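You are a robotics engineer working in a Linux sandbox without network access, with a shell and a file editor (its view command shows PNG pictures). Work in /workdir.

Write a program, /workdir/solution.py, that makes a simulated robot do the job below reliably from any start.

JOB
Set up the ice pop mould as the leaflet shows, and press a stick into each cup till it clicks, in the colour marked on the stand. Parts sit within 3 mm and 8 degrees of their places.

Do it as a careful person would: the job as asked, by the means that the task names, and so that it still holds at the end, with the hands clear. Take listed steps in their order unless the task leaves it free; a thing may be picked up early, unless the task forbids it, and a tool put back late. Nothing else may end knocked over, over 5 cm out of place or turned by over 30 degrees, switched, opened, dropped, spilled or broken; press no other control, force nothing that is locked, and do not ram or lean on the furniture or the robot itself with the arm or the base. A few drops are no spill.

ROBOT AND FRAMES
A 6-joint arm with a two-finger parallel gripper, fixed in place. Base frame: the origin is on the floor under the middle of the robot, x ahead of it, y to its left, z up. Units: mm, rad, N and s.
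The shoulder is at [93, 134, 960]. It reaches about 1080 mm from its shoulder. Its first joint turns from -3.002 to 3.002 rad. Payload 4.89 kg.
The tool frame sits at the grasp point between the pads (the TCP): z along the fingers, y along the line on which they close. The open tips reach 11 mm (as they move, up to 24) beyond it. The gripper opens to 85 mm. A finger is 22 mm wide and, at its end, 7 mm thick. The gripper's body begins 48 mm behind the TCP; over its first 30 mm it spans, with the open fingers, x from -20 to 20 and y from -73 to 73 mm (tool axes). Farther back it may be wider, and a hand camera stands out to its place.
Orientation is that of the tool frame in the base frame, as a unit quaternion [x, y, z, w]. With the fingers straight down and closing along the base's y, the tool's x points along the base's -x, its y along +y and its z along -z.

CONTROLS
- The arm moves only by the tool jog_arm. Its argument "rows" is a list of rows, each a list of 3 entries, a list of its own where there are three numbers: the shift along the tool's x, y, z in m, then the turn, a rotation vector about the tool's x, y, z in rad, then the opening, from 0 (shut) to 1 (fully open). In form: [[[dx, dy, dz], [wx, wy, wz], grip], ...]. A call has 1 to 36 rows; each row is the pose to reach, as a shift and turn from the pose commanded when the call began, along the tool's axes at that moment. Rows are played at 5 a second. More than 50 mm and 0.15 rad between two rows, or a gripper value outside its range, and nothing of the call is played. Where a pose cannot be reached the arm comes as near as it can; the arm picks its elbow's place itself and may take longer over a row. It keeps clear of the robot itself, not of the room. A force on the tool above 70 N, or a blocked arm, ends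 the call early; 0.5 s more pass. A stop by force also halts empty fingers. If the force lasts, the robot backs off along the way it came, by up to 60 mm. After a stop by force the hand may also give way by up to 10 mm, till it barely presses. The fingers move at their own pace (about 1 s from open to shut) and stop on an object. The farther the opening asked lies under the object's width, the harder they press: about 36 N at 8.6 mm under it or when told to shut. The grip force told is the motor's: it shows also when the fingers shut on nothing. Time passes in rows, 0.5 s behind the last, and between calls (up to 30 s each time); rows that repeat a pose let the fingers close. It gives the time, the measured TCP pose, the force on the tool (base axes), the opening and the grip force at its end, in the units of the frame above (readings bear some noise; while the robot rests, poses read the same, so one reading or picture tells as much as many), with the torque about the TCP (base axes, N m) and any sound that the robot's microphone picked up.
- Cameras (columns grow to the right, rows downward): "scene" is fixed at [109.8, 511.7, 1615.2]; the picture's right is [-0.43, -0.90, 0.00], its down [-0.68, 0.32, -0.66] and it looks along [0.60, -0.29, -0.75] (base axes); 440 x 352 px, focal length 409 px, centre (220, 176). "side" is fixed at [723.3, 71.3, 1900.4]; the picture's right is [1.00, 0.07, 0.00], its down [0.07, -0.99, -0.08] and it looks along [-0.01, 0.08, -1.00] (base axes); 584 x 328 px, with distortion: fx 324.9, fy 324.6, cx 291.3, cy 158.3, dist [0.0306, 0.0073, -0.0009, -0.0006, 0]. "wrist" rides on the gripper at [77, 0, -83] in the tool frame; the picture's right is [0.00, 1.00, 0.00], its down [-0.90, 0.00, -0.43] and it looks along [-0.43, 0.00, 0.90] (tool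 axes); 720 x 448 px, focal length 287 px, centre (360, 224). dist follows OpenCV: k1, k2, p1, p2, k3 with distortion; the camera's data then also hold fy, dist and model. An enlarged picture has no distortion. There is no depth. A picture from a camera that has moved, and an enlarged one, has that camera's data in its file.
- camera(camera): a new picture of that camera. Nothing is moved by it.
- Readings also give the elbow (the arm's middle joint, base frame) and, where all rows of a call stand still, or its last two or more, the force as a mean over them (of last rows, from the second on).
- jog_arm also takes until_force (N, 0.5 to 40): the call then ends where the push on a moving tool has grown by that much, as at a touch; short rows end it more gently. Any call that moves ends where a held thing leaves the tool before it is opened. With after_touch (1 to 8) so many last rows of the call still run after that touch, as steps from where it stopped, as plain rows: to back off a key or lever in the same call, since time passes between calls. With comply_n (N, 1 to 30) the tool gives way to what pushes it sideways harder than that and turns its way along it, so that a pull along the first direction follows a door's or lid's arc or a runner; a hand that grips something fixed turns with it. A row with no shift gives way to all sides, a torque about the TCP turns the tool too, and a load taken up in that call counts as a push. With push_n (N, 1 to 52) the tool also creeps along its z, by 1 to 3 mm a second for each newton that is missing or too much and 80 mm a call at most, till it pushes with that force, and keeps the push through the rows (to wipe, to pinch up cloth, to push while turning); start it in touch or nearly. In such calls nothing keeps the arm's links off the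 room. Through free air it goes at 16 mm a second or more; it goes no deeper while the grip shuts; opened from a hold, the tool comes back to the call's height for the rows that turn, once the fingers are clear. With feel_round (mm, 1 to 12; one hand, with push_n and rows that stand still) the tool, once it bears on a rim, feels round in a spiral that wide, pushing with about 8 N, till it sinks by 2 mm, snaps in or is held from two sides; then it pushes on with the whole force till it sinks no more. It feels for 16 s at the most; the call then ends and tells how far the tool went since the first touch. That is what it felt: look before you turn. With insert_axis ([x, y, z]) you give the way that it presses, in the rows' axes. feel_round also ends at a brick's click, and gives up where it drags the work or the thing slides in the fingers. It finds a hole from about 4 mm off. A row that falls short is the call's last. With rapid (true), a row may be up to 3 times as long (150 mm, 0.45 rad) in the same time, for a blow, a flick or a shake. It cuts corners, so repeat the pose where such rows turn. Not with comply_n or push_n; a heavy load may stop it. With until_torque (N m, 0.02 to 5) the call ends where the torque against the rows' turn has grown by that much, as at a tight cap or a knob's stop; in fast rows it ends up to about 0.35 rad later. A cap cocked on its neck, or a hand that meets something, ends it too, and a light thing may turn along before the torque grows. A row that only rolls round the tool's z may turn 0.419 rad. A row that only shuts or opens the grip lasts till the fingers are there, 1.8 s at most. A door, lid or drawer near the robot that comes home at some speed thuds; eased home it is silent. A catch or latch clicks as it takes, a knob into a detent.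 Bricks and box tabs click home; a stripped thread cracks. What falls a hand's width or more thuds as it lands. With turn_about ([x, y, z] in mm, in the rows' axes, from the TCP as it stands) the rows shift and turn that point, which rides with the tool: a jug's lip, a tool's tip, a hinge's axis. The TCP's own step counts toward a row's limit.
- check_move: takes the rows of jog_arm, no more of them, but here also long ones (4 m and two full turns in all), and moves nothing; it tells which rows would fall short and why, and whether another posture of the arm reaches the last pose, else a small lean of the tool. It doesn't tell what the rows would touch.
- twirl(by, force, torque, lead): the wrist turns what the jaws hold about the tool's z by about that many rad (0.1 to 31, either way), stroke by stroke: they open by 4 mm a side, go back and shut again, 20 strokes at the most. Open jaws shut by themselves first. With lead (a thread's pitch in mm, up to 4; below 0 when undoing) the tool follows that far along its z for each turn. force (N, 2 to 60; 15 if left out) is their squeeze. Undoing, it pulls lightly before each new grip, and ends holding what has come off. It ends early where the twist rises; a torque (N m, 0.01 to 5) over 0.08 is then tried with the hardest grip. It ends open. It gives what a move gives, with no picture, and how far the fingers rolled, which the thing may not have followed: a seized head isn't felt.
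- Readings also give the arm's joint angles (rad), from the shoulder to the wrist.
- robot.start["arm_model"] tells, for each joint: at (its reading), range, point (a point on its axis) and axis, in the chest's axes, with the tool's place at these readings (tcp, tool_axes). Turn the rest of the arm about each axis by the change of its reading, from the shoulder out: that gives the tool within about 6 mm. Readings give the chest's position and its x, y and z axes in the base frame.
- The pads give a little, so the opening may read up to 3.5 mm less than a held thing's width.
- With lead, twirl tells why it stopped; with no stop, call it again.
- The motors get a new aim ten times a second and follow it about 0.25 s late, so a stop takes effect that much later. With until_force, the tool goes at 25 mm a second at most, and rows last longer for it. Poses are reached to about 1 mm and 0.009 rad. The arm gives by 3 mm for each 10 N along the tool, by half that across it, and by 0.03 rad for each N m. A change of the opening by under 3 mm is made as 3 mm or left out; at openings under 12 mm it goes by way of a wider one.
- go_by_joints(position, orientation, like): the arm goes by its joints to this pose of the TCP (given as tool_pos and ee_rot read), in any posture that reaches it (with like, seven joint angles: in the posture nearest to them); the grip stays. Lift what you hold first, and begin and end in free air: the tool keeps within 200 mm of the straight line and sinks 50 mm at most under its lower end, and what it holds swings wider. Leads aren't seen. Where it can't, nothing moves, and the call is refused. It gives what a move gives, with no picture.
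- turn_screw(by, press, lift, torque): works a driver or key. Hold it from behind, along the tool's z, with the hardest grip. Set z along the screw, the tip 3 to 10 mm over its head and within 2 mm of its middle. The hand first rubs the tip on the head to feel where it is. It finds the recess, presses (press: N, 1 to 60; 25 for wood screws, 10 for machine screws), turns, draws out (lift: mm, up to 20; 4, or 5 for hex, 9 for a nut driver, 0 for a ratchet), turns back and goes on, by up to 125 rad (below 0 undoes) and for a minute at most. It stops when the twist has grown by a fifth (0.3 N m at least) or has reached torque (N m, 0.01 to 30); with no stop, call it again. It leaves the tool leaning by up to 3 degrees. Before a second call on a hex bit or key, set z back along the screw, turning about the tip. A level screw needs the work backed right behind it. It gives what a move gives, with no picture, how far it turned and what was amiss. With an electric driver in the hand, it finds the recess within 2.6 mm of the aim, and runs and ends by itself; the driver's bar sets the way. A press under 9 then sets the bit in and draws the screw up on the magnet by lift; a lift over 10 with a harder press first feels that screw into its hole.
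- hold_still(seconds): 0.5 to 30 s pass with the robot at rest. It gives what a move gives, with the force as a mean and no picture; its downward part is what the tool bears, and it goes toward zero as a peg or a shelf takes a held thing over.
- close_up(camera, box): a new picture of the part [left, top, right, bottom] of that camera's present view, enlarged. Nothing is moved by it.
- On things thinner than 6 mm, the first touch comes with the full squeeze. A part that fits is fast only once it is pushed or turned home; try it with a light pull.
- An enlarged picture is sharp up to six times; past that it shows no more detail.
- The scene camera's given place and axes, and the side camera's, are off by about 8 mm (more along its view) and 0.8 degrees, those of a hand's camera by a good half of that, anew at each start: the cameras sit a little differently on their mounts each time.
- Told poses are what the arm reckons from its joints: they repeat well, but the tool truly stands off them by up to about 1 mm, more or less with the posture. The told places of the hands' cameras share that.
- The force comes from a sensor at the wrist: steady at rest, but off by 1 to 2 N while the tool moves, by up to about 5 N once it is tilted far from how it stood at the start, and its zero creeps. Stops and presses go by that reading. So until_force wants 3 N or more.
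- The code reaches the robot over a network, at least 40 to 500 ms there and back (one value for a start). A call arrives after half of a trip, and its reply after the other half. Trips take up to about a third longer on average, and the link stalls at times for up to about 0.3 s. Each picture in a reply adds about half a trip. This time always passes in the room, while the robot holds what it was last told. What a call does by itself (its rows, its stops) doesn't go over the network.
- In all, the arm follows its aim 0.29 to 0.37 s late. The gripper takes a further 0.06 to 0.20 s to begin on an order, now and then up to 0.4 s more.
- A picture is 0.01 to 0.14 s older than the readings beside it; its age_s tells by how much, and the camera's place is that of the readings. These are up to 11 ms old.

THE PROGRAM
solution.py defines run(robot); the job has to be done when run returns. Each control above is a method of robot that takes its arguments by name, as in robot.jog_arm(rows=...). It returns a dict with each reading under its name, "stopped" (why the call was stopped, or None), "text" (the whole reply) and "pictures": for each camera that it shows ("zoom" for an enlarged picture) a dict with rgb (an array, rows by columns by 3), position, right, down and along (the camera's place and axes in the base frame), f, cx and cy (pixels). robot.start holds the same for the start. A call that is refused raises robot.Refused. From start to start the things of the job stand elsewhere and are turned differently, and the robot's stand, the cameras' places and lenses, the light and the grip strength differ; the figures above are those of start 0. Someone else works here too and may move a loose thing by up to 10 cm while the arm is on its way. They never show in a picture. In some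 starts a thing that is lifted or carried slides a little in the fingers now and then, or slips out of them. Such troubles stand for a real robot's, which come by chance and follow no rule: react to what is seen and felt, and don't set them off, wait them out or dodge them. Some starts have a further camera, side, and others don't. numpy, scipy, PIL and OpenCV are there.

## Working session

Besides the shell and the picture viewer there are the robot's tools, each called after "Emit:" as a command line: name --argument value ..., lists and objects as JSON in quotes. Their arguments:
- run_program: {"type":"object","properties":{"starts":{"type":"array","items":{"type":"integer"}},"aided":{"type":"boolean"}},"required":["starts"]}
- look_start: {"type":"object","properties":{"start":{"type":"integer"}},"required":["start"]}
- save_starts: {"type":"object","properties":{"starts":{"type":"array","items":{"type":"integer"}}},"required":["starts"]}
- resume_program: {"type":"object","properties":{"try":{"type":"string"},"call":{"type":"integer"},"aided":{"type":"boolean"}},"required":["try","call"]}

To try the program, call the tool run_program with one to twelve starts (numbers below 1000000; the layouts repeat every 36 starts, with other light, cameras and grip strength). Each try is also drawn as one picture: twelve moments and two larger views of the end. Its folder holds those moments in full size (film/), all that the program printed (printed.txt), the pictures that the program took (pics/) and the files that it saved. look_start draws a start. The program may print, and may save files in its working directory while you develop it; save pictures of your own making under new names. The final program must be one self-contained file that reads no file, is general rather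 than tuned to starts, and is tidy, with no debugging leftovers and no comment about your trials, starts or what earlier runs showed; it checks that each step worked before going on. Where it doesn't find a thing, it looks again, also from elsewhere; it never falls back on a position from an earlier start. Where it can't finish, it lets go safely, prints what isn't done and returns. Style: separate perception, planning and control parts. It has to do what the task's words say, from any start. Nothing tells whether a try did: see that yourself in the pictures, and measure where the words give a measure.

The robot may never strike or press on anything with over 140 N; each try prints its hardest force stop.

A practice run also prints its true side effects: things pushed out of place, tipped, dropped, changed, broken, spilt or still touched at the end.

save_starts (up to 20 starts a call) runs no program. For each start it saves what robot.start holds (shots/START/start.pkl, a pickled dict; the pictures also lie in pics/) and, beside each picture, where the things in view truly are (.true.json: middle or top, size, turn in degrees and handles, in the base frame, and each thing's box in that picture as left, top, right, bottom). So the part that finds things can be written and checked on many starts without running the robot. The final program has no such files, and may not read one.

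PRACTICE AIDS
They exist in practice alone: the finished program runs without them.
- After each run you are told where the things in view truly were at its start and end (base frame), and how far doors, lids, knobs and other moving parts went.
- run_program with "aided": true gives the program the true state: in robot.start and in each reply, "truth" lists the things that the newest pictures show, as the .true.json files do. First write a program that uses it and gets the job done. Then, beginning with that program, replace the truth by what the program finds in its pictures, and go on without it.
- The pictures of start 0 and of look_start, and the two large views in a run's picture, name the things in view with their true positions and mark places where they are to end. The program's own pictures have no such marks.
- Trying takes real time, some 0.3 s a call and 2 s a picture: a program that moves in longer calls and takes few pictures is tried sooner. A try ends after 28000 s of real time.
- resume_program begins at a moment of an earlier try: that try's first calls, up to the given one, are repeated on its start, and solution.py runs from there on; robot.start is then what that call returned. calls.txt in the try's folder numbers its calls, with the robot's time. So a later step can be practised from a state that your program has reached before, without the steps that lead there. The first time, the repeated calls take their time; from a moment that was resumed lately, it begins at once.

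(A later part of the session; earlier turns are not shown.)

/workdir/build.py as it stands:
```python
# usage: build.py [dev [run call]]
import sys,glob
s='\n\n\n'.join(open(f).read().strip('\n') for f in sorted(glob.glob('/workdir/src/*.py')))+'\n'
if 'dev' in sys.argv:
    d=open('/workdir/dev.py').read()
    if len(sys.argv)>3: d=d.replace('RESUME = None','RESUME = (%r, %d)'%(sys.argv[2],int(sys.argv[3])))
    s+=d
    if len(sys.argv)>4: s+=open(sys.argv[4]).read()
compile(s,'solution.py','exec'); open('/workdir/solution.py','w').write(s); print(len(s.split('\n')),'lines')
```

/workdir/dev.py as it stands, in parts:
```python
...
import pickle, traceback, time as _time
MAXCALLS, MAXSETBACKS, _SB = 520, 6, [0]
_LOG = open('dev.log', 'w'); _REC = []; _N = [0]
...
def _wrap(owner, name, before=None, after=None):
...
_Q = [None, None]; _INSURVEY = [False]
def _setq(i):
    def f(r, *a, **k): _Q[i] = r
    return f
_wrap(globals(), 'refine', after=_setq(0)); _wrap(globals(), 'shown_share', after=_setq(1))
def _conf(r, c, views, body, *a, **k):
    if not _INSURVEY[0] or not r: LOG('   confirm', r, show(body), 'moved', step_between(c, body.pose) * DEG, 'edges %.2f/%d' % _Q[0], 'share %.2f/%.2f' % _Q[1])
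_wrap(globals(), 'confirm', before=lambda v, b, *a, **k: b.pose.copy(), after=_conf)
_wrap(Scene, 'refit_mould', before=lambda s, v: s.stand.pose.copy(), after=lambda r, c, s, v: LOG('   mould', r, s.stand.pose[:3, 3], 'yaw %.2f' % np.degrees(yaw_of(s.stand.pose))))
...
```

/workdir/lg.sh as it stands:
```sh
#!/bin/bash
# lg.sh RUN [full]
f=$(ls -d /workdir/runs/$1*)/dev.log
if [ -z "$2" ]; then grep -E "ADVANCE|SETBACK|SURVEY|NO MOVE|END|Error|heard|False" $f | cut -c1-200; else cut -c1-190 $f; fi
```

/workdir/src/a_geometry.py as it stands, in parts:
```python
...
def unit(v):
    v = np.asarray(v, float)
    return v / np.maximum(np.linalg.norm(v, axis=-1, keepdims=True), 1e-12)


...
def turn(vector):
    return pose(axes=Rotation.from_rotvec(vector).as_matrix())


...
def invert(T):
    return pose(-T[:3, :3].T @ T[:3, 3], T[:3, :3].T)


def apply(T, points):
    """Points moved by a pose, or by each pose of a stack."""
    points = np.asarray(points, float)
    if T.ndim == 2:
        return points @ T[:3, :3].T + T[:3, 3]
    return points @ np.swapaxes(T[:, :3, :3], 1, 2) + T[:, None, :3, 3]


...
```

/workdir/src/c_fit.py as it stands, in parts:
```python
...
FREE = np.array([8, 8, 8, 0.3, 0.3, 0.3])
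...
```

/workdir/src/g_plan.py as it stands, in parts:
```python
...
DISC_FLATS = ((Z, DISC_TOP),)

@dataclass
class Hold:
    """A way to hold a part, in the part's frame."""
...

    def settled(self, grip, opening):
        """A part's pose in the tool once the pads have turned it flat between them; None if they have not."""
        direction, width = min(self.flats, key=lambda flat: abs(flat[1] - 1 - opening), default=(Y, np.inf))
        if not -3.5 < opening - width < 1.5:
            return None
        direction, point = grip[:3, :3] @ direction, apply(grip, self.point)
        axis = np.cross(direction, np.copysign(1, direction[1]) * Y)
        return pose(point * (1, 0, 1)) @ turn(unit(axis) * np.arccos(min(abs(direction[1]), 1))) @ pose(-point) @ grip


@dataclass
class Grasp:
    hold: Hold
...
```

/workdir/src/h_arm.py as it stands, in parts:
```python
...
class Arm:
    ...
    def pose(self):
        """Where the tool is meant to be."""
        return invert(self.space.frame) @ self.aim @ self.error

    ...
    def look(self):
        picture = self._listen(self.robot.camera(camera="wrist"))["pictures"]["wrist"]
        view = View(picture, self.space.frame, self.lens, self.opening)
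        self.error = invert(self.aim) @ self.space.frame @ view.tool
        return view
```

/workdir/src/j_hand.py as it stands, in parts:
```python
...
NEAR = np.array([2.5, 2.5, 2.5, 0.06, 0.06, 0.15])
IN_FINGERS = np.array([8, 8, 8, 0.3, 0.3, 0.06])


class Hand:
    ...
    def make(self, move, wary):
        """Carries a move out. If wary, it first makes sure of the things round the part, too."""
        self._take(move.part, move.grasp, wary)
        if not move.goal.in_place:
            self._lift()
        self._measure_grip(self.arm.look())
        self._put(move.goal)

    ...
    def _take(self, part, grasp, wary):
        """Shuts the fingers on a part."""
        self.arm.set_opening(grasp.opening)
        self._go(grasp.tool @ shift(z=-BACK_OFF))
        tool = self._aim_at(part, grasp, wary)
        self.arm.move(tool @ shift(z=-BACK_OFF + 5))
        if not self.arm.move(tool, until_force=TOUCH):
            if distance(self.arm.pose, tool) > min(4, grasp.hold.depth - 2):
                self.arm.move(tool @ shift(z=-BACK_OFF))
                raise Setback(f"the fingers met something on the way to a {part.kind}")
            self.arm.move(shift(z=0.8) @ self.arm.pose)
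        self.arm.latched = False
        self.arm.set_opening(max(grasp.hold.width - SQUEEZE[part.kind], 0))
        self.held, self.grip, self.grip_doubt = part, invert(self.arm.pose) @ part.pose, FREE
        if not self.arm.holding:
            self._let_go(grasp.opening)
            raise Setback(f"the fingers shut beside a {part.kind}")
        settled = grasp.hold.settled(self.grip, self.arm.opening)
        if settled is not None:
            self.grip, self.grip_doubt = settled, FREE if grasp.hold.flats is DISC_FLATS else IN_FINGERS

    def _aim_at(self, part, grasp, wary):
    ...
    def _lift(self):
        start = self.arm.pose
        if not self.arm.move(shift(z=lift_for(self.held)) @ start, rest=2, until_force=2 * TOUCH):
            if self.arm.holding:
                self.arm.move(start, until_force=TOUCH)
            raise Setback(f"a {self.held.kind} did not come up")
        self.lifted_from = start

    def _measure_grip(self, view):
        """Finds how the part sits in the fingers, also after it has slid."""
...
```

```bash
cd /workdir && ./lg.sh 017 f | head -120; cat rl.py tl.py mont.py
```

```text
[162] ADVANCE back left stick t 362.8 cpu 15 | stick red [394.3 -59.   18.8] yaw 156.4 tilt 110.3 head 68 -> ToParking stem cost 2.6+0.7 w 10 slant 120 lean 10/13
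[163]     jog 3 {} t 379.6 [-17.2  -7.9 322.7] F [ 0.6 -0.7 -0.7] op 23.7 ff 0.1 
[165]    confirm True stick red [394.  -58.9  19.5] yaw 156.2 tilt 110.0 head 68 moved [ 0.3  0.6 -0.3 -0.3 -0.1  0.2] edges 0.86/137 share 0.99/0.93
[167]     jog 6 {'until_force': 5.0} t 388.2 [385.4 -83.1  44.7] F [ 0.3 -0.8  1.1] op 23.7 ff 0.0 
[168]     jog 3 {} t 390.2 [385.5 -83.3  44.5] F [ 0.1 -1.3  0.9] op 10.4 ff 36.2 
[169]     jog 7 {'until_force': 10.0} t 392.9 [385.1 -83.6  84.6] F [ 0.1 -0.3  0.1] op 10.4 ff 35.6 
[170]    confirm True stick red [394.  -62.3  60.8] yaw 157.4 tilt 111.2 head 68 moved [-1.  -0.1 -3.8  1.6 -0.6  0.5] edges 0.85/40 share 0.97/0.33
[172]    confirm True stick red [-399.8  -50.8   63.1] yaw -31.1 tilt 107.4 head -121 moved [-0.7  1.6 -3.5  0.6 -0.8  0.5] edges 0.87/42 share 0.98/0.36
[174]    confirm True stick red [-401.   -56.1   59.8] yaw -29.2 tilt 106.1 head -119 moved [ 1.1 -0.7  2.7 -0.9  1.1  0.6] edges 0.84/40 share 0.97/0.33
[174]    hover: tool [-387.2  -34.4   40.8] part [-399.9  -54.9   19.6] lean 14 grip [-18.2  -0.6  26.4] slant 121.0 off [ 1.1  0.8 -0.5  0.7  0.9  0.6]
[176]     jog 11 {'until_force': 5.0} t 407.9 [-386.1  -34.1   42.8] F [0.6 0.4 1.2] op 10.4 ff 36.2 stopped in row 11: force
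[177]     jog 3 {} t 409.6 [-387.2  -34.3   42.8] F [ 0.6 -0.1  0. ] op 20.0 ff 0.1 
[178]     jog 8 {'until_force': 10.0} t 412.8 [-379.4  -24.4   90.8] F [-0.5 -0.4  0.2] op 20.0 ff 0.0 
[179]    confirm True stick red [-401.7  -59.1   19. ] yaw 154.5 tilt 109.8 head -119 moved [  0.6  -2.7   5.6   2.   -4.  169.8] edges 0.89/125 share 0.99/0.93
[180] ADVANCE back left stick t 415.3 cpu 25 | stick red [-401.7  -59.1   19. ] yaw 154.5 tilt 109.8 head -119 -> ToSeat loosely  cost 5.6+3.4 w 23 slant 75 lean 35/75
[181]     jog 3 {} t 424.6 [-379.8  -22.9  189.6] F [ 0.2 -0.4  0. ] op 38.1 ff 0.1 
[183]    confirm True stick red [-400.9  -57.8   18.6] yaw 151.5 tilt 109.7 head -119 moved [-0.3  0.9 -1.3  0.1  0.1  8.6] edges 0.87/123 share 0.98/1.00
[185]     jog 6 {'until_force': 5.0} t 435.5 [-418.8  -92.    27.6] F [-0.4 -0.8  1. ] op 38.1 ff 0.0 
[186]     jog 3 {} t 437.4 [-418.9  -92.1   27.7] F [ 0.  -0.7  1.2] op 23.7 ff 35.9 
[187]     jog 7 {'until_force': 10.0} t 440.2 [-419.2  -91.9   67.7] F [ 0.1 -1.  -0.1] op 23.7 ff 35.9 
[188]    confirm True stick red [-400.   -56.7   59. ] yaw 149.3 tilt 109.9 head -120 moved [-0.2  0.5 -1.4  0.2  0.6  4.9] edges 0.88/76 share 0.94/0.86
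[190]    confirm True stick red [-54.8  32.  194. ] yaw 60.1 tilt 0.2 head 39 moved [-0.  -0.3  0.4 -0.1  0.1  0.3] edges 0.88/77 share 0.99/0.86
[190]    mould True [ 0.7 -0.4  9.2] yaw -0.10
[190]    hover: tool [-37.   19.2 158. ] part [-55.2  31.7 123.2] lean 75 grip [-27.7  -0.3  30.5] slant 74.8 off [ 1.3 -0.7 -0.1 -0.2 -0.1 -0.1]
[192]     jog 17 {'until_force': 5.0} t 452.5 [-37.6  20.  172.6] F [ 1.1 -0.4 -1.9] op 23.7 ff 36.1 stopped in row 15: force
[193]     jog 5 {'until_force': 18.0} t 454.3 [-37.3  20.2 165. ] F [ 1.8 -1.6 11.7] op 23.7 ff 35.5 
[195]     jog 3 {} t 456.9 [-38.1  20.1 165.4] F [ 0.9 -1.2 -0.7] op 33.3 ff 0.1 
[196]     jog 8 {'until_force': 10.0} t 460.1 [  2.3  -8.  177.9] F [ 1.7 -0.4 -0.4] op 33.3 ff 0.0 
[197]    confirm True stick red [-57.4  32.6 130.6] yaw 61.2 tilt 0.4 head 46 moved [-0.3  2.3  2.5  0.1  0.4  1.3] edges 0.39/88 share 0.99/0.86
[198] ADVANCE back left stick t 461.9 cpu 28 | stick red [-57.4  32.6 130.6] yaw 61.2 tilt 0.4 head 46 -> ToSeat in place  cost 0.3+0.6 w 12 slant 0 lean 0/0
[199]     jog 3 {} t 465.0 [  2.9  -7.6 190.2] F [ 1.9 -1.3 -1.5] op 25.9 ff 0.1 
[201]    confirm True stick red [-55.6  31.8 131.5] yaw 63.5 tilt 0.7 head -125 moved [ 0.1 -2.   0.9 -0.2 -1.1  2.3] edges 0.89/88 share 0.99/0.86
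[203]     jog 6 {'until_force': 5.0} t 473.7 [-56.2  31.7 169.6] F [-0.   0.1  0.4] op 25.9 ff 0.0 
[204]     jog 3 {} t 475.6 [-56.2  31.7 169.7] F [0.2 0.2 0.6] op 11.8 ff 35.8 
[205]    confirm True stick red [-56.4  31.5 134.1] yaw 63.2 tilt 4.1 head -157 moved [-0.7 -0.5  2.8 -2.6 -2.1 -0.3] edges 0.86/47 share 0.98/0.55
[207]     jog 8 {'until_force': 18.0} t 481.5 [-53.1  30.4 146.4] F [-0.6 -1.3 11.9] op 11.8 ff 35.7 
[208]     jog 6 {'until_force': 3.0} t 482.9 [-53.1  30.4 146.7] F [-0.1 -0.4  2.2] op 11.8 ff 36.0 stopped in row 3: force
[209]     jog 12 {'until_force': 21.8} t 485.4 [-53.1  30.6 145.7] F [ 0.1 -0.5  3.9] op 11.8 ff 35.5 stopped in row 9: force
[210]     jog 14 {'until_force': 30.1} t 488.4 [-53.3  31.  145.4] F [-0.5 -0.5  5.3] op 11.8 ff 36.0 stopped in row 12: force
[211]     jog 16 {'until_force': 36.7} t 492.0 [-53.6  31.6 141.8] F [-0.4 -0.   5.4] op 11.8 ff 35.7 heard: snap / stopped in row 15: force
[212]     jog 3 {} t 494.4 [-53.6  31.4 141.8] F [ 0.5 -0.6  0.4] op 20.7 ff 0.0 
[213]     jog 8 {'until_force': 10.0} t 497.6 [-51.4  28.7 190.6] F [-0.1 -0.1  0. ] op 20.7 ff 0.1 
[214]    confirm True stick red [-55.7  32.1 104.7] yaw -0.9 tilt 0.5 head -18 moved [-0.5  0.4 -2.2  0.1  0.5 -0.8] edges 0.90/94 share 0.99/0.67
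[214]   SEATED back left stick
[214] ADVANCE back middle stick t 497.6 cpu 30 | stick yellow [175.2  25.4  77.1] yaw -179.1 tilt 0.9 head -95 -> ToSeat  cost 0.3+1.1 w 12 slant 0 lean 1/0
[215]     jog 3 {} t 501.8 [-51.4  28.7 190.5] F [ 0.  -0.4  0. ] op 25.5 ff 0.0 
[217]    confirm True stick yellow [175.2  25.2  76.7] yaw -179.8 tilt 0.4 head 123 moved [ 0.   0.2 -0.4  1.2  0.1 -0.8] edges 0.92/88 share 0.99/0.76
[219]     jog 6 {'until_force': 5.0} t 512.4 [175.6  26.  107.2] F [-0.1 -0.4  1. ] op 25.5 ff 0.0 
[220]     jog 3 {} t 514.3 [175.6  26.  107.4] F [ 0.  -0.4  0.9] op 11.8 ff 36.0 
[221]     jog 9 {'until_force': 10.0} t 518.2 [176.4  26.  177.4] F [-0.6 -0.  -0.4] op 11.8 ff 35.8 
[222]    confirm True stick yellow [175.4  26.5 145.4] yaw -179.0 tilt 1.4 head -127 moved [ 0.7  0.2 -1.5 -0.5  0.3  0.8] edges 0.93/69 share 0.98/0.60
[224]    confirm True stick yellow [  0.3  33.  176.8] yaw -178.9 tilt 0.8 head 14 moved [-0.7 -0.3  0.9  0.3 -0.6  1.2] edges 0.93/62 share 0.94/0.64
[224]    mould True [0.2 0.1 9. ] yaw 0.10
[224]    hover: tool [ -0.2  32.  136.1] part [ -0.   32.1 105. ] lean 0 grip [ 0.  -0.1 31.1] slant 0.2 off [-0.8  1.1 -0.1  0.2  0.9  1. ]
[226]     jog 17 {'until_force': 5.0} t 526.3 [  0.5  31.8 171.6] F [ 0.2  0.1 -0.1] op 11.8 ff 35.3 stopped in row 11: force
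[227]     jog 9 {'until_force': 18.0} t 528.9 [  0.3  32.3 141. ] F [-0.6 -1.1  7.6] op 11.8 ff 35.7 
[228]     jog 6 {'until_force': 6.4} t 530.7 [  0.4  32.3 136.2] F [-0.4 -0.4  1.3] op 11.8 ff 35.6 heard: snap / stopped in row 6: force
[229]     jog 3 {} t 532.3 [  0.4  32.3 136.2] F [-0.8 -0.8  1.1] op 20.7 ff 0.1 
[230]     jog 8 {'until_force': 10.0} t 535.5 [  0.3  32.3 186.2] F [ 0.6 -0.6 -0.2] op 20.7 ff 0.0 
[231]    confirm True stick yellow [ -0.9  32.3 104. ] yaw 179.0 tilt 0.7 head -12 moved [ 0.9 -0.3  0.2 -0.1 -0.8 -1.1] edges 0.91/88 share 0.99/0.67
[231]   SEATED back middle stick
[231] ADVANCE back right stick t 535.5 cpu 34 | stick green [230.   -9.2  71.6] yaw -163.9 tilt 1.1 head -85 -> ToSeat  cost 0.5+0.6 w 12 slant 0 lean 1/0
[232]     jog 3 {} t 539.6 [  0.3  32.3 186.2] F [ 0.8 -0.7 -0.3] op 25.5 ff 0.0 
[234]    confirm True stick green [229.9  -9.1  71.4] yaw -168.3 tilt 0.4 head 135 moved [ 0.1 -0.1 -0.2  1.4  0.  -4.4] edges 0.90/104 share 0.99/1.00
[236]     jog 6 {'until_force': 5.0} t 546.3 [230.5  -9.8 109.8] F [-0.4 -0.6  1.2] op 25.5 ff 0.1 
[237]     jog 3 {} t 548.2 [230.5  -9.8 110. ] F [-0.2 -0.9  1.3] op 11.8 ff 35.8 
[238]     jog 9 {'until_force': 10.0} t 552.2 [230.5  -9.9 180. ] F [ 0.5  0.1 -0.5] op 11.8 ff 36.5 
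[239]    confirm True stick green [229.5  -9.4 139.6] yaw -168.2 tilt 1.5 head -141 moved [ 0.5 -0.  -2.5  0.3  1.1 -0.1] edges 0.89/77 share 0.98/0.60
[241]    confirm True stick green [ 54.2  33.1 176.7] yaw -179.1 tilt 0.8 head -32 moved [ 0.3  0.1 -0.4 -0.2 -0.4  1.1] edges 0.86/67 share 0.95/0.67
[241]    mould True [-0.3  0.1  8.8] yaw 0.02
[241]    hover: tool [ 56.9  32.  146.1] part [ 55.6  32.1 104.8] lean 1 grip [-0.8  0.1 41.3] slant 0.8 off [ 0.9  0.7 -0.1 -0.4  0.7  0.9]
[243]     jog 17 {'until_force': 5.0} t 560.6 [ 57.9  32.3 178.6] F [ 0.1 -0.7 -0.5] op 11.8 ff 35.8 stopped in row 11: force
[244]     jog 9 {'until_force': 18.0} t 563.2 [ 57.6  32.4 148.5] F [ 0.1 -0.8  5.1] op 11.8 ff 35.5 
[245]     jog 6 {'until_force': 8.9} t 564.8 [ 57.3  32.2 147.3] F [ 0.  -0.1  2. ] op 11.8 ff 35.8 stopped in row 5: force
[246]     jog 9 {'until_force': 22.0} t 567.3 [ 57.   32.4 143.9] F [ 0.4 -1.5  2.3] op 11.8 ff 36.1 heard: snap / stopped in row 9: force
[247]     jog 3 {} t 569.0 [ 57.1  32.2 142.7] F [ 0.4 -0.2  0.4] op 20.7 ff 0.0 
[248]     jog 8 {'until_force': 10.0} t 572.2 [ 57.9  32.  193. ] F [-0.1 -0.7  0.1] op 20.7 ff 0.1 
[249]    confirm True stick green [ 55.7  32.7 102.8] yaw 179.5 tilt 0.1 head -113 moved [-0.1 -0.6  0.2 -0.1  0.  -0.5] edges 0.86/88 share 0.99/0.67
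[249]   SEATED back right stick
[249] ADVANCE front middle stick t 572.2 cpu 44 | stick yellow [ 185.9 -128.1   20.4] yaw -42.4 tilt 107.0 head -56 -> ToParking  cost 0.8+0.6 w 13 slant 113 lean 6/6
[250]     jog 3 {} t 583.2 [ 57.9  32.  192.9] F [-0.1 -0.7 -0.2] op 27.8 ff 0.0 
[252]    confirm True stick yellow [ 185.9 -127.9   19.1] yaw -58.0 tilt 107.1 head -56 moved [-1.2 -0.2  0.2 -0.4 -0.2  4.6] edges 0.94/133 share 0.98/0.93
[254]     jog 6 {'until_force': 5.0} t 590.7 [ 199.4 -149.5   27.1] F [-0.4 -0.   1. ] op 27.8 ff 0.0 
[255]     jog 3 {} t 592.5 [ 199.4 -149.5   27.2] F [-0.6 -0.1  0.9] op 11.8 ff 35.5 
[256]     jog 7 {'until_force': 10.0} t 595.2 [ 200.1 -149.2   66.8] F [-0.1 -0.4 -0.1] op 11.8 ff 35.5 
[257]    confirm True stick yellow [ 184.8 -126.6   56.4] yaw -55.0 tilt 104.9 head -57 moved [-3.4  0.  -1.4 -0.3  2.4 -0.5] edges 0.92/45 share 0.93/0.50
[259]    confirm True stick yellow [-401.2  -13.5   63. ] yaw -59.4 tilt 107.0 head -60 moved [1.9 0.1 0.6 0.1 0.1 0. ] edges 0.94/46 share 0.91/0.50
[259]    hover: tool [-386.9  -37.3   27.9] part [-399.9  -14.9   19.7] lean 3 grip [-26.4   0.1   6.8] slant 110.2 off [ 1.7 -0.4  3.4  0.2  0.  -0.1]
[261]     jog 11 {'until_force': 5.0} t 606.1 [-386.4  -37.3   27.3] F [ 0.1 -0.4  3.2] op 11.8 ff 35.5 
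[262]     jog 3 {} t 607.6 [-386.6  -37.3   26.3] F [-0.4 -0.3  0.8] op 20.7 ff 0.1 
[263]     jog 8 {'until_force': 10.0} t 610.8 [-388.   -35.5   75.7] F [-0.1 -0.4  0.1] op 20.7 ff 0.0 
[264]    confirm True stick yellow [-400.   -13.7   17.9] yaw -63.2 tilt 107.6 head -60 moved [-0.6 -0.5 -1.  -0.1 -0.6  1. ] edges 0.95/100 share 0.99/0.86
[265] ADVANCE front middle stick t 613.3 cpu 52 | stick yellow [-400.   -13.7   17.9] yaw -63.2 tilt 107.6 head -60 -> ToSeat loosely  cost 3.8+2.9 w 12 slant 75 lean 33/75
[266]     jog 3 {} t 622.5 [-389.7  -32.9  191.1] F [ 0.  -0.6  0. ] op 25.5 ff 0.1 
[268]    confirm True stick yellow [-400.5  -13.1   18.9] yaw -59.6 tilt 107.3 head -60 moved [ 0.7  0.1 -0.9  0.   0.3 -1.1] edges 0.93/132 share 0.99/0.98
[270]     jog 6 {'until_force': 5.0} t 629.3 [-385.7  -39.    27.6] F [ 0.8 -0.9 -0.4] op 25.5 ff 0.1 
[271]     jog 3 {} t 631.0 [-385.6  -38.9   27.6] F [ 1.1 -0.8  0. ] op 11.8 ff 36.1 
[272]     jog 7 {'until_force': 10.0} t 633.8 [-385.6  -39.    67.5] F [ 0.1 -0.9 -0.8] op 11.8 ff 36.0 
[273]    confirm True stick yellow [-401.3  -12.2   58.2] yaw -59.7 tilt 108.1 head -60 moved [-0.2  0.  -1.4 -0.1 -0.7 -0.4] edges 0.93/58 share 0.93/0.62
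[275]    confirm True stick yellow [ -0.1 -32.7 185.8] yaw -45.7 tilt 0.7 head -54 moved [ 1.3 -0.   1.3  0.1  0.5 -0.4] edges 0.94/55 share 0.97/0.60
[275]    mould True [0.2 0.  8.6] yaw -0.07
[275]    hover: tool [ 12.4 -43.8 139.1] part [  0.2 -32.  113.6] lean 75 grip [-20.2  -0.   23. ] slant 74.9 off [ 0.2  1.   0.6  0.7 -0.7 -0.1]
[277]     jog 17 {'until_force': 5.0} t 646.2 [ 12.  -43.1 165.1] F [ 1.5 -1.3 -1.4] op 11.8 ff 35.8 stopped in row 13: force
[278]     jog 7 {'until_force': 18.0} t 648.4 [ 12.3 -42.6 143.1] F [ 0.7 -1.3  6.8] op 11.8 ff 35.5 
[280]     jog 3 {} t 651.2 [ 12.3 -42.7 143.2] F [ 1.4 -0.6 -0.1] op 20.7 ff 0.1 
[281]     jog 8 {'until_force': 10.0} t 654.4 [ 46.5 -76.7 155.5] F [ 1.  -0.3 -1. ] op 20.7 ff 0.2 
[282]    confirm True stick yellow [  0.4 -31.7 118.4] yaw -45.5 tilt 0.9 head -59 moved [-0.1  0.3  2.2  0.2  0.9 -0.4] edges 0.47/62 share 0.98/0.69
[283] ADVANCE front middle stick t 656.2 cpu 62 | stick yellow [  0.4 -31.7 118.4] yaw -45.5 tilt 0.9 head -59 -> ToSeat in place  cost 0.0+1.1 w 12 slant 0 lean 1/0
[284]     jog 3 {} t 666.0 [ 45.2 -76.  189.7] F [ 1.6 -0.9 -1.4] op 25.5 ff 0.1 
[286]    confirm True stick yellow [  0.3 -31.6 119. ] yaw -47.1 tilt 0.7 head -55 moved [-0.1  0.   0.6 -0.1 -0.2 -1.6] edges 0.86/94 share 0.94/0.81
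[288]     jog 6 {'until_force': 5.0} t 673.9 [  0.9 -32.2 149.5] F [ 0.7 -0.7  0.4] op 25.5 ff 0.0 
[289]     jog 3 {} t 675.8 [  0.9 -32.2 149.3] F [ 0.6 -0.6  0.1] op 11.8 ff 36.3 
[290]    confirm True stick yellow [  0.8 -33.1 116.3] yaw -46.4 tilt 3.0 head -25 moved [ 1.1 -0.5 -2.6 -1.4  2.   0.6] edges 0.87/32 share 0.85/0.36
[292]     jog 5 {'until_force': 18.0} t 680.7 [ -2.2 -30.8 141.5] F [-0.8 -1.5  6.7] op 11.8 ff 36.0 
[293]     jog 6 {'until_force': 7.3} t 682.5 [ -2.  -30.2 139.7] F [ 0.  -2.1  1.8] op 11.8 ff 36.5 stopped in row 6: force
[294]     jog 10 {'until_force': 22.2} t 685.5 [ -1.5 -29.7 135.8] F [-1.7 -2.7  5.8] op 11.8 ff 35.7 heard: snap / stopped in row 10: force
[295]     jog 3 {} t 687.5 [ -1.3 -29.7 135.9] F [ 0.3 -0.6  1.1] op 20.7 ff 0.1 
[296]     jog 8 {'until_force': 10.0} t 690.6 [ -2.7 -31.  185.3] F [ 0.1  0.1 -0.1] op 20.7 ff 0.1 
[297]    confirm True stick yellow [  0.4 -29.5 104. ] yaw 1.2 tilt 0.6 head -179 moved [ 0.2  2.5  1.3 -0.  -0.6  1.3] edges 0.87/88 share 0.98/0.67
[297]   SEATED front middle stick
# load recorded runs
exec(open('/workdir/tl.py').read())
_d=open('/workdir/dev.py').read(); exec(_d[_d.index('def _bodies'):_d.index('class Recorder')])
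class FakeRobot:
    Refused=Exception
    def __init__(s,start): s.start=start
_R={}
def rec(run):
    run=glob.glob('/workdir/runs/%03d_*'%run)[0] if isinstance(run,int) else (run if '/' in run else '/workdir/runs/'+run)
    if run not in _R: _R[run]=pickle.load(open(run+'/rec.pkl','rb'))
    return _R[run]
def job_at(run,n):
    R=rec(run); job=Job(FakeRobot(R['start'])); e=[r for r in R['rec'] if r['n']==n]
    st=e[0]['state'] if e and e[0]['state'] else R['states'].get(n) or R['final']
    load_state(job,st); return job
def view_at(run,n,job=None):
    R=rec(run); job=job or job_at(run,n); e=[r for r in R['rec'] if r['n']==n][0]; prev=[r for r in R['rec'] if r['n']<n and 'opening' in r['reply']]
    p=dict(e['reply']['pictures']['wrist']); p['rgb']=cv2.imdecode(p['rgb'],1)
    v=View(p,job.space.frame,job.arm.lens,prev[-1]['reply']['opening'] if prev else 85); v.truth=e['reply'].get('truth'); return v
def truth(v,job,name):
    F=invert(job.space.frame)
    return [(t['name'],apply(F,t['centre']).round(1),t['yaw'],t['tilt']) for t in v.truth or [] if name in t['name']]
def bright(im,g=0.7): return (255*(im/255.)**g).astype('u1')
# offline test helpers
import pickle,glob,sys,time,os
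for _f in sorted(glob.glob('/workdir/src/*.py')): exec(compile(open(_f).read(),_f,'exec'))
np.set_printoptions(precision=2,suppress=True,linewidth=200)
from mont import mont
import lay
DEG=np.array([1,1,1,57.3,57.3,57.3])
def draw(view,bodies,scale=2,crop=None,others=()):
    im=cv2.resize(view.rgb[...,::-1],None,fx=scale,fy=scale,interpolation=cv2.INTER_CUBIC)
    for b in bodies:
        if not len(b.shape.edges) or b.tint is None: continue
        m=match_edges(view,b,view.depths([o for o in list(bodies)+list(others) if o is not b]),1)
        if m is None: continue
        for a,f in zip(view.project(apply(b.pose,m.points))[0],m.found):
            cv2.circle(im,tuple(((a*scale-0.5)*8).astype(int)),8,(255,255,0) if f>0.5 else (255,0,255),-1,cv2.LINE_AA,3)
    if crop is not None:
        c=(view.project(crop[0])[0]*scale).astype(int); h=int(crop[1]*scale)
        im=cv2.copyMakeBorder(im,h,h,h,h,cv2.BORDER_CONSTANT); c=np.clip(c,0,view.size*scale); im=im[c[1]:c[1]+2*h,c[0]:c[0]+2*h]
    return im
def show(b): return '%s %s %s yaw %.0f tilt %.1f head %.0f'%(b.kind,b.tint,b.pose[:3,3].round(1),np.degrees(yaw_of(b.pose)),np.degrees(tilt_of(b.pose)),np.degrees(np.arctan2(b.pose[1,2],b.pose[0,2])))
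SURVEYS={int(r.split('start')[1]):r for r in sorted(glob.glob('/workdir/runs/00[89]_*'))}
VERB=False
def DEBUG(*a):
    if VERB: print('   ',*[round(float(x),2) if isinstance(x,(float,np.floating)) else x for x in a])
EXTRA=0
import sys,cv2,numpy as np
def mont(files,cols,out='v/a.png',scale=1.0,label=True):
    ims=[cv2.imread(f) if isinstance(f,str) else f for f in files]
    h=max(i.shape[0] for i in ims); w=max(i.shape[1] for i in ims)
    o=np.zeros((h*((len(ims)+cols-1)//cols),w*cols,3),np.uint8)
    for k,i in enumerate(ims):
        y,x=k//cols*h,k%cols*w; o[y:y+i.shape[0],x:x+i.shape[1]]=i
        if label and isinstance(files[k],str): cv2.putText(o,files[k].split('/')[-1][:-4],(x+3,y+16),0,0.55,(0,255,255),1)
    cv2.imwrite(out,cv2.resize(o,None,fx=scale,fy=scale,interpolation=cv2.INTER_AREA if scale<1 else cv2.INTER_CUBIC))
if __name__=='__main__': mont(sys.argv[3:],int(sys.argv[1]),scale=float(sys.argv[2]))
```

```bash
cd /workdir && python3 - <<'E'
import re
p='src/g_plan.py'; s=open(p).read()
old=s[s.index('    def settled(self, grip, opening):'):s.index('@dataclass\nclass Grasp:')]
new='''    def settled(self, grip, opening):
        """A part's pose in the tool once the pads have turned it flat between them, and the doubt that is left."""
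        flat, width = min(self.flats, key=lambda flat: abs(flat[1] - 1 - opening), default=(Y, np.inf))
        if not -3.5 < opening - width < 1.5:
            return grip, FREE
        direction, point = grip[:3, :3] @ flat, apply(grip, self.point)
        axis = np.cross(direction, np.copysign(1, direction[1]) * Y)
        swing = turn(unit(axis) * np.arccos(min(abs(direction[1]), 1)))
        return pose(point * (1, 0, 1)) @ swing @ pose(-point) @ grip, np.r_[8 - 6.5 * flat, 0.02 + 0.28 * flat]


'''
s=s.replace(old,new); open(p,'w').write(s)
p='src/j_hand.py'; s=open(p).read()
s=s.replace('''        settled = grasp.hold.settled(self.grip, self.arm.opening)
        if settled is not None:
            self.grip, self.grip_doubt = settled, FREE if grasp.hold.flats is DISC_FLATS else IN_FINGERS
''','''        self.grip, self.grip_doubt = grasp.hold.settled(self.grip, self.arm.opening)
''')
s=s.replace('''        self.held, self.grip, self.grip_doubt = part, invert(self.arm.pose) @ part.pose, FREE
''','''        self.held, self.grip = part, invert(self.arm.pose) @ part.pose
''')
s=s.replace('''IN_FINGERS = np.array([8, 8, 8, 0.3, 0.3, 0.06])
''','')
s=s.replace('''            self._lift()
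        self._measure_grip(self.arm.look())
''','''            self._lift()
            self._measure_grip(self.arm.look())
''')
open(p,'w').write(s)
p='dev.py'; s=open(p).read()
s=s.replace('MAXCALLS, MAXSETBACKS, _SB = 520, 6, [0]','MAXCALLS, MAXSETBACKS, _SB = 750, 6, [0]')
s=s.replace("_wrap(globals(), 'refine', after=_setq(0));","def _best(r, *a, **k): _Q[0] = r if _Q[0] is None or r[0] > _Q[0][0] else _Q[0]\n_wrap(globals(), 'refine', after=_best);")
s=s.replace("before=lambda v, b, *a, **k: b.pose.copy(), after=_conf","before=lambda v, b, *a, **k: (_Q.__setitem__(0, None), b.pose.copy())[1], after=_conf")
open(p,'w').write(s)
E
python3 build.py dev
```

```text
2137 lines
```

Emit:
run_program --starts '[1,2,3]' --aided true

```text
start 1: the program ran to its end; ended at 1113 s after 488 calls; force stops 0; side effects: none; picture: runs/018_start1/film.png
truly, at the start (base frame, mm): blue rail middle [655.0, 393.0, 766.0], turned -45.0 degrees; blue rail middle [973.0, 75.0, 766.0], turned -45.0 degrees; mould cup middle [511.0, 315.0, 790.0], turned -99.0 degrees; mould cup middle [482.0, 228.0, 781.0], turned 173.0 degrees; mould cup middle [850.0, 217.0, 790.0], turned -9.0 degrees; mould cup middle [478.0, 407.0, 781.0], turned -141.0 degrees; mould cup middle [600.0, 336.0, 790.0], turned -166.0 degrees; mould cup middle [772.0, 277.0, 790.0], turned 118.0 degrees; red pop stick middle [949.0, 198.0, 763.0], turned 7.0 degrees; yellow pop stick middle [737.0, -7.0, 762.0], turned -133.0 degrees; green pop stick middle [893.0, -132.0, 763.0], turned 144.0 degrees; red pop stick middle [960.0, -70.0, 799.0], turned -100.0 degrees; yellow pop stick middle [783.0, -60.0, 763.0], turned -103.0 degrees; green pop stick middle [1038.0, 127.0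, 764.0], turned 0.0 degrees; folded orange t-shirt middle [252.0, 622.0, 771.0], turned -44.0 degrees; folded orange t-shirt middle [248.0, 623.0, 750.0], turned -46.0 degrees
truly, at the end (base frame, mm): blue rail middle [765.0, 185.0, 828.0], turned -45.0 degrees; blue rail middle [720.0, 139.0, 828.0], turned 135.0 degrees; mould cup middle [680.0, 178.0, 804.0], turned -41.0 degrees; mould cup middle [805.0, 144.0, 804.0], turned -140.0 degrees; mould cup middle [760.0, 99.0, 804.0], turned -43.0 degrees; mould cup middle [720.0, 138.0, 804.0], turned -148.0 degrees; mould cup middle [765.0, 184.0, 804.0], turned 160.0 degrees; mould cup middle [726.0, 225.0, 804.0], turned 120.0 degrees; red pop stick middle [681.0, 177.0, 834.0], turned -44.0 degrees; yellow pop stick middle [720.0, 138.0, 834.0], turned -44.0 degrees; green pop stick middle [805.0, 144.0, 834.0], turned -45.0 degrees; red pop stick middle [726.0, 225.0, 834.0], turned -45.0 degrees; yellow pop stick middle [766.0, 184.0, 833.0], turned -45.0 degrees; green pop stick middle [761.0, 99.0, 834.0], turned 129.0 degrees; mould stand middle [743.0, 163.0, 794.0], turned -45.0 degrees; mould board middle [767.0, 187.0, 775.0], turned -45.0 degrees
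back right cup: no way is found to bring a part there
Not done: back right cup, back right stick.

start 2: the program ran to its end; ended at 194 s after 91 calls; force stops 0; side effects: mould rail is still touched; picture: runs/018_start2/film.png
truly, at the start (base frame, mm): blue rail middle [725.0, 322.0, 766.0], turned -45.0 degrees; blue rail middle [1044.0, 4.0, 766.0], turned -45.0 degrees; mould cup middle [538.0, 358.0, 756.0], turned -126.0 degrees; mould cup middle [489.0, 303.0, 781.0], turned -40.0 degrees; mould cup middle [694.0, 62.0, 781.0], turned -129.0 degrees; mould cup middle [562.0, 197.0, 781.0], turned -152.0 degrees; mould cup middle [661.0, 279.0, 790.0], turned -45.0 degrees; mould cup middle [892.0, 257.0, 781.0], turned 26.0 degrees; red pop stick middle [1017.0, -235.0, 763.0], turned 171.0 degrees; yellow pop stick middle [740.0, -5.0, 763.0], turned 104.0 degrees; green pop stick middle [1122.0, 51.0, 763.0], turned -2.0 degrees; red pop stick middle [1076.0, -159.0, 763.0], turned 54.0 degrees; yellow pop stick middle [955.0, -14.0, 804.0], turned -45.0 degrees; green pop stick middle [953.0, -163.0, 763.0], turned 145.0 degrees; mould stand middle [813.0, 92.0, 794.0], turned -45.0 degrees
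truly, at the end (base frame, mm): blue rail middle [836.0, 111.0, 854.0], turned -45.0 degrees; blue rail middle [1044.0, 4.0, 766.0], turned -45.0 degrees; mould cup middle [538.0, 358.0, 756.0], turned -126.0 degrees; mould cup middle [489.0, 303.0, 781.0], turned -40.0 degrees; mould cup middle [694.0, 62.0, 781.0], turned -129.0 degrees; mould cup middle [562.0, 197.0, 781.0], turned -152.0 degrees; mould cup middle [661.0, 279.0, 790.0], turned -45.0 degrees; mould cup middle [892.0, 257.0, 781.0], turned 26.0 degrees; red pop stick middle [1017.0, -235.0, 763.0], turned 171.0 degrees; yellow pop stick middle [740.0, -5.0, 763.0], turned 104.0 degrees; green pop stick middle [749.0, 487.0, 763.0], turned 75.0 degrees; red pop stick middle [560.0, 445.0, 763.0], turned 165.0 degrees; yellow pop stick middle [955.0, -14.0, 804.0], turned -45.0 degrees; green pop stick middle [953.0, -163.0, 763.0], turned 145.0 degrees; mould stand middle [813.0, 92.0, 794.0], turned -45.0 degrees; mould board middle [838.0, 117.0, 775.0], turned -45.0 degrees
back rail: the rail does not go into its place
s
    poses = turned_about([pose(spot) for spot in spots[best]], 12) @ rest
            ~~~~~~~~~~~~~~~~~~~~~~~~~~~~~~~~~~~~~~~~~~~~~~~~~~~~~~~^~~~~~
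ValueError: matmul: Input operand 1 has a mismatch in its core dimension 0, with gufunc signature (n?,k),(k,m?)->(n?,m?) (size 4 is different from 0)

start 3: the program ran to its end; ended at 1145 s after 478 calls; force stops 0; side effects: none; picture: runs/018_start3/film.png
truly, at the start (base frame, mm): blue rail middle [619.0, 429.0, 766.0], turned -45.0 degrees; blue rail middle [938.0, 110.0, 766.0], turned -45.0 degrees; mould cup middle [368.0, 368.0, 781.0], turned 88.0 degrees; mould cup middle [528.0, 371.0, 790.0], turned 146.0 degrees; mould cup middle [555.0, 177.0, 781.0], turned -77.0 degrees; mould cup middle [423.0, 437.0, 781.0], turned -144.0 degrees; mould cup middle [495.0, 533.0, 781.0], turned 52.0 degrees; mould cup middle [684.0, 506.0, 781.0], turned -164.0 degrees; red pop stick middle [1007.0, -37.0, 763.0], turned -139.0 degrees; yellow pop stick middle [644.0, 75.0, 763.0], turned -19.0 degrees; green pop stick middle [888.0, -118.0, 763.0], turned -54.0 degrees; red pop stick middle [938.0, -88.0, 762.0], turned 161.0 degrees; yellow pop stick middle [748.0, 7.0, 763.0], turned -16.0 degrees; green pop stick middle [838.0, -54.0, 763.0], turned 141.0 degrees; folded orange t-shirt middle [216.0, 658.0, 771.0], turned -44.0 degrees
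truly, at the end (base frame, mm): blue rail middle [730.0, 220.0, 828.0], turned -45.0 degrees; blue rail middle [684.0, 175.0, 828.0], turned 135.0 degrees; mould cup middle [645.0, 214.0, 804.0], turned 26.0 degrees; mould cup middle [690.0, 258.0, 804.0], turned 158.0 degrees; mould cup middle [730.0, 219.0, 804.0], turned -49.0 degrees; mould cup middle [770.0, 182.0, 804.0], turned 88.0 degrees; mould cup middle [685.0, 174.0, 804.0], turned -68.0 degrees; mould cup middle [723.0, 134.0, 804.0], turned -146.0 degrees; red pop stick middle [644.0, 214.0, 834.0], turned 136.0 degrees; yellow pop stick middle [730.0, 218.0, 834.0], turned -47.0 degrees; green pop stick middle [770.0, 182.0, 833.0], turned 135.0 degrees; red pop stick middle [691.0, 258.0, 834.0], turned -45.0 degrees; yellow pop stick middle [685.0, 174.0, 833.0], turned 135.0 degrees; green pop stick middle [724.0, 134.0, 833.0], turned -45.0 degrees; mould stand middle [707.0, 198.0, 794.0], turned -45.0 degrees; mould board middle [732.0, 223.0, 775.0], turned -45.0 degrees
back middle stick: the move was cut short
front middle stick: the move was cut short
The mould is set up.
```

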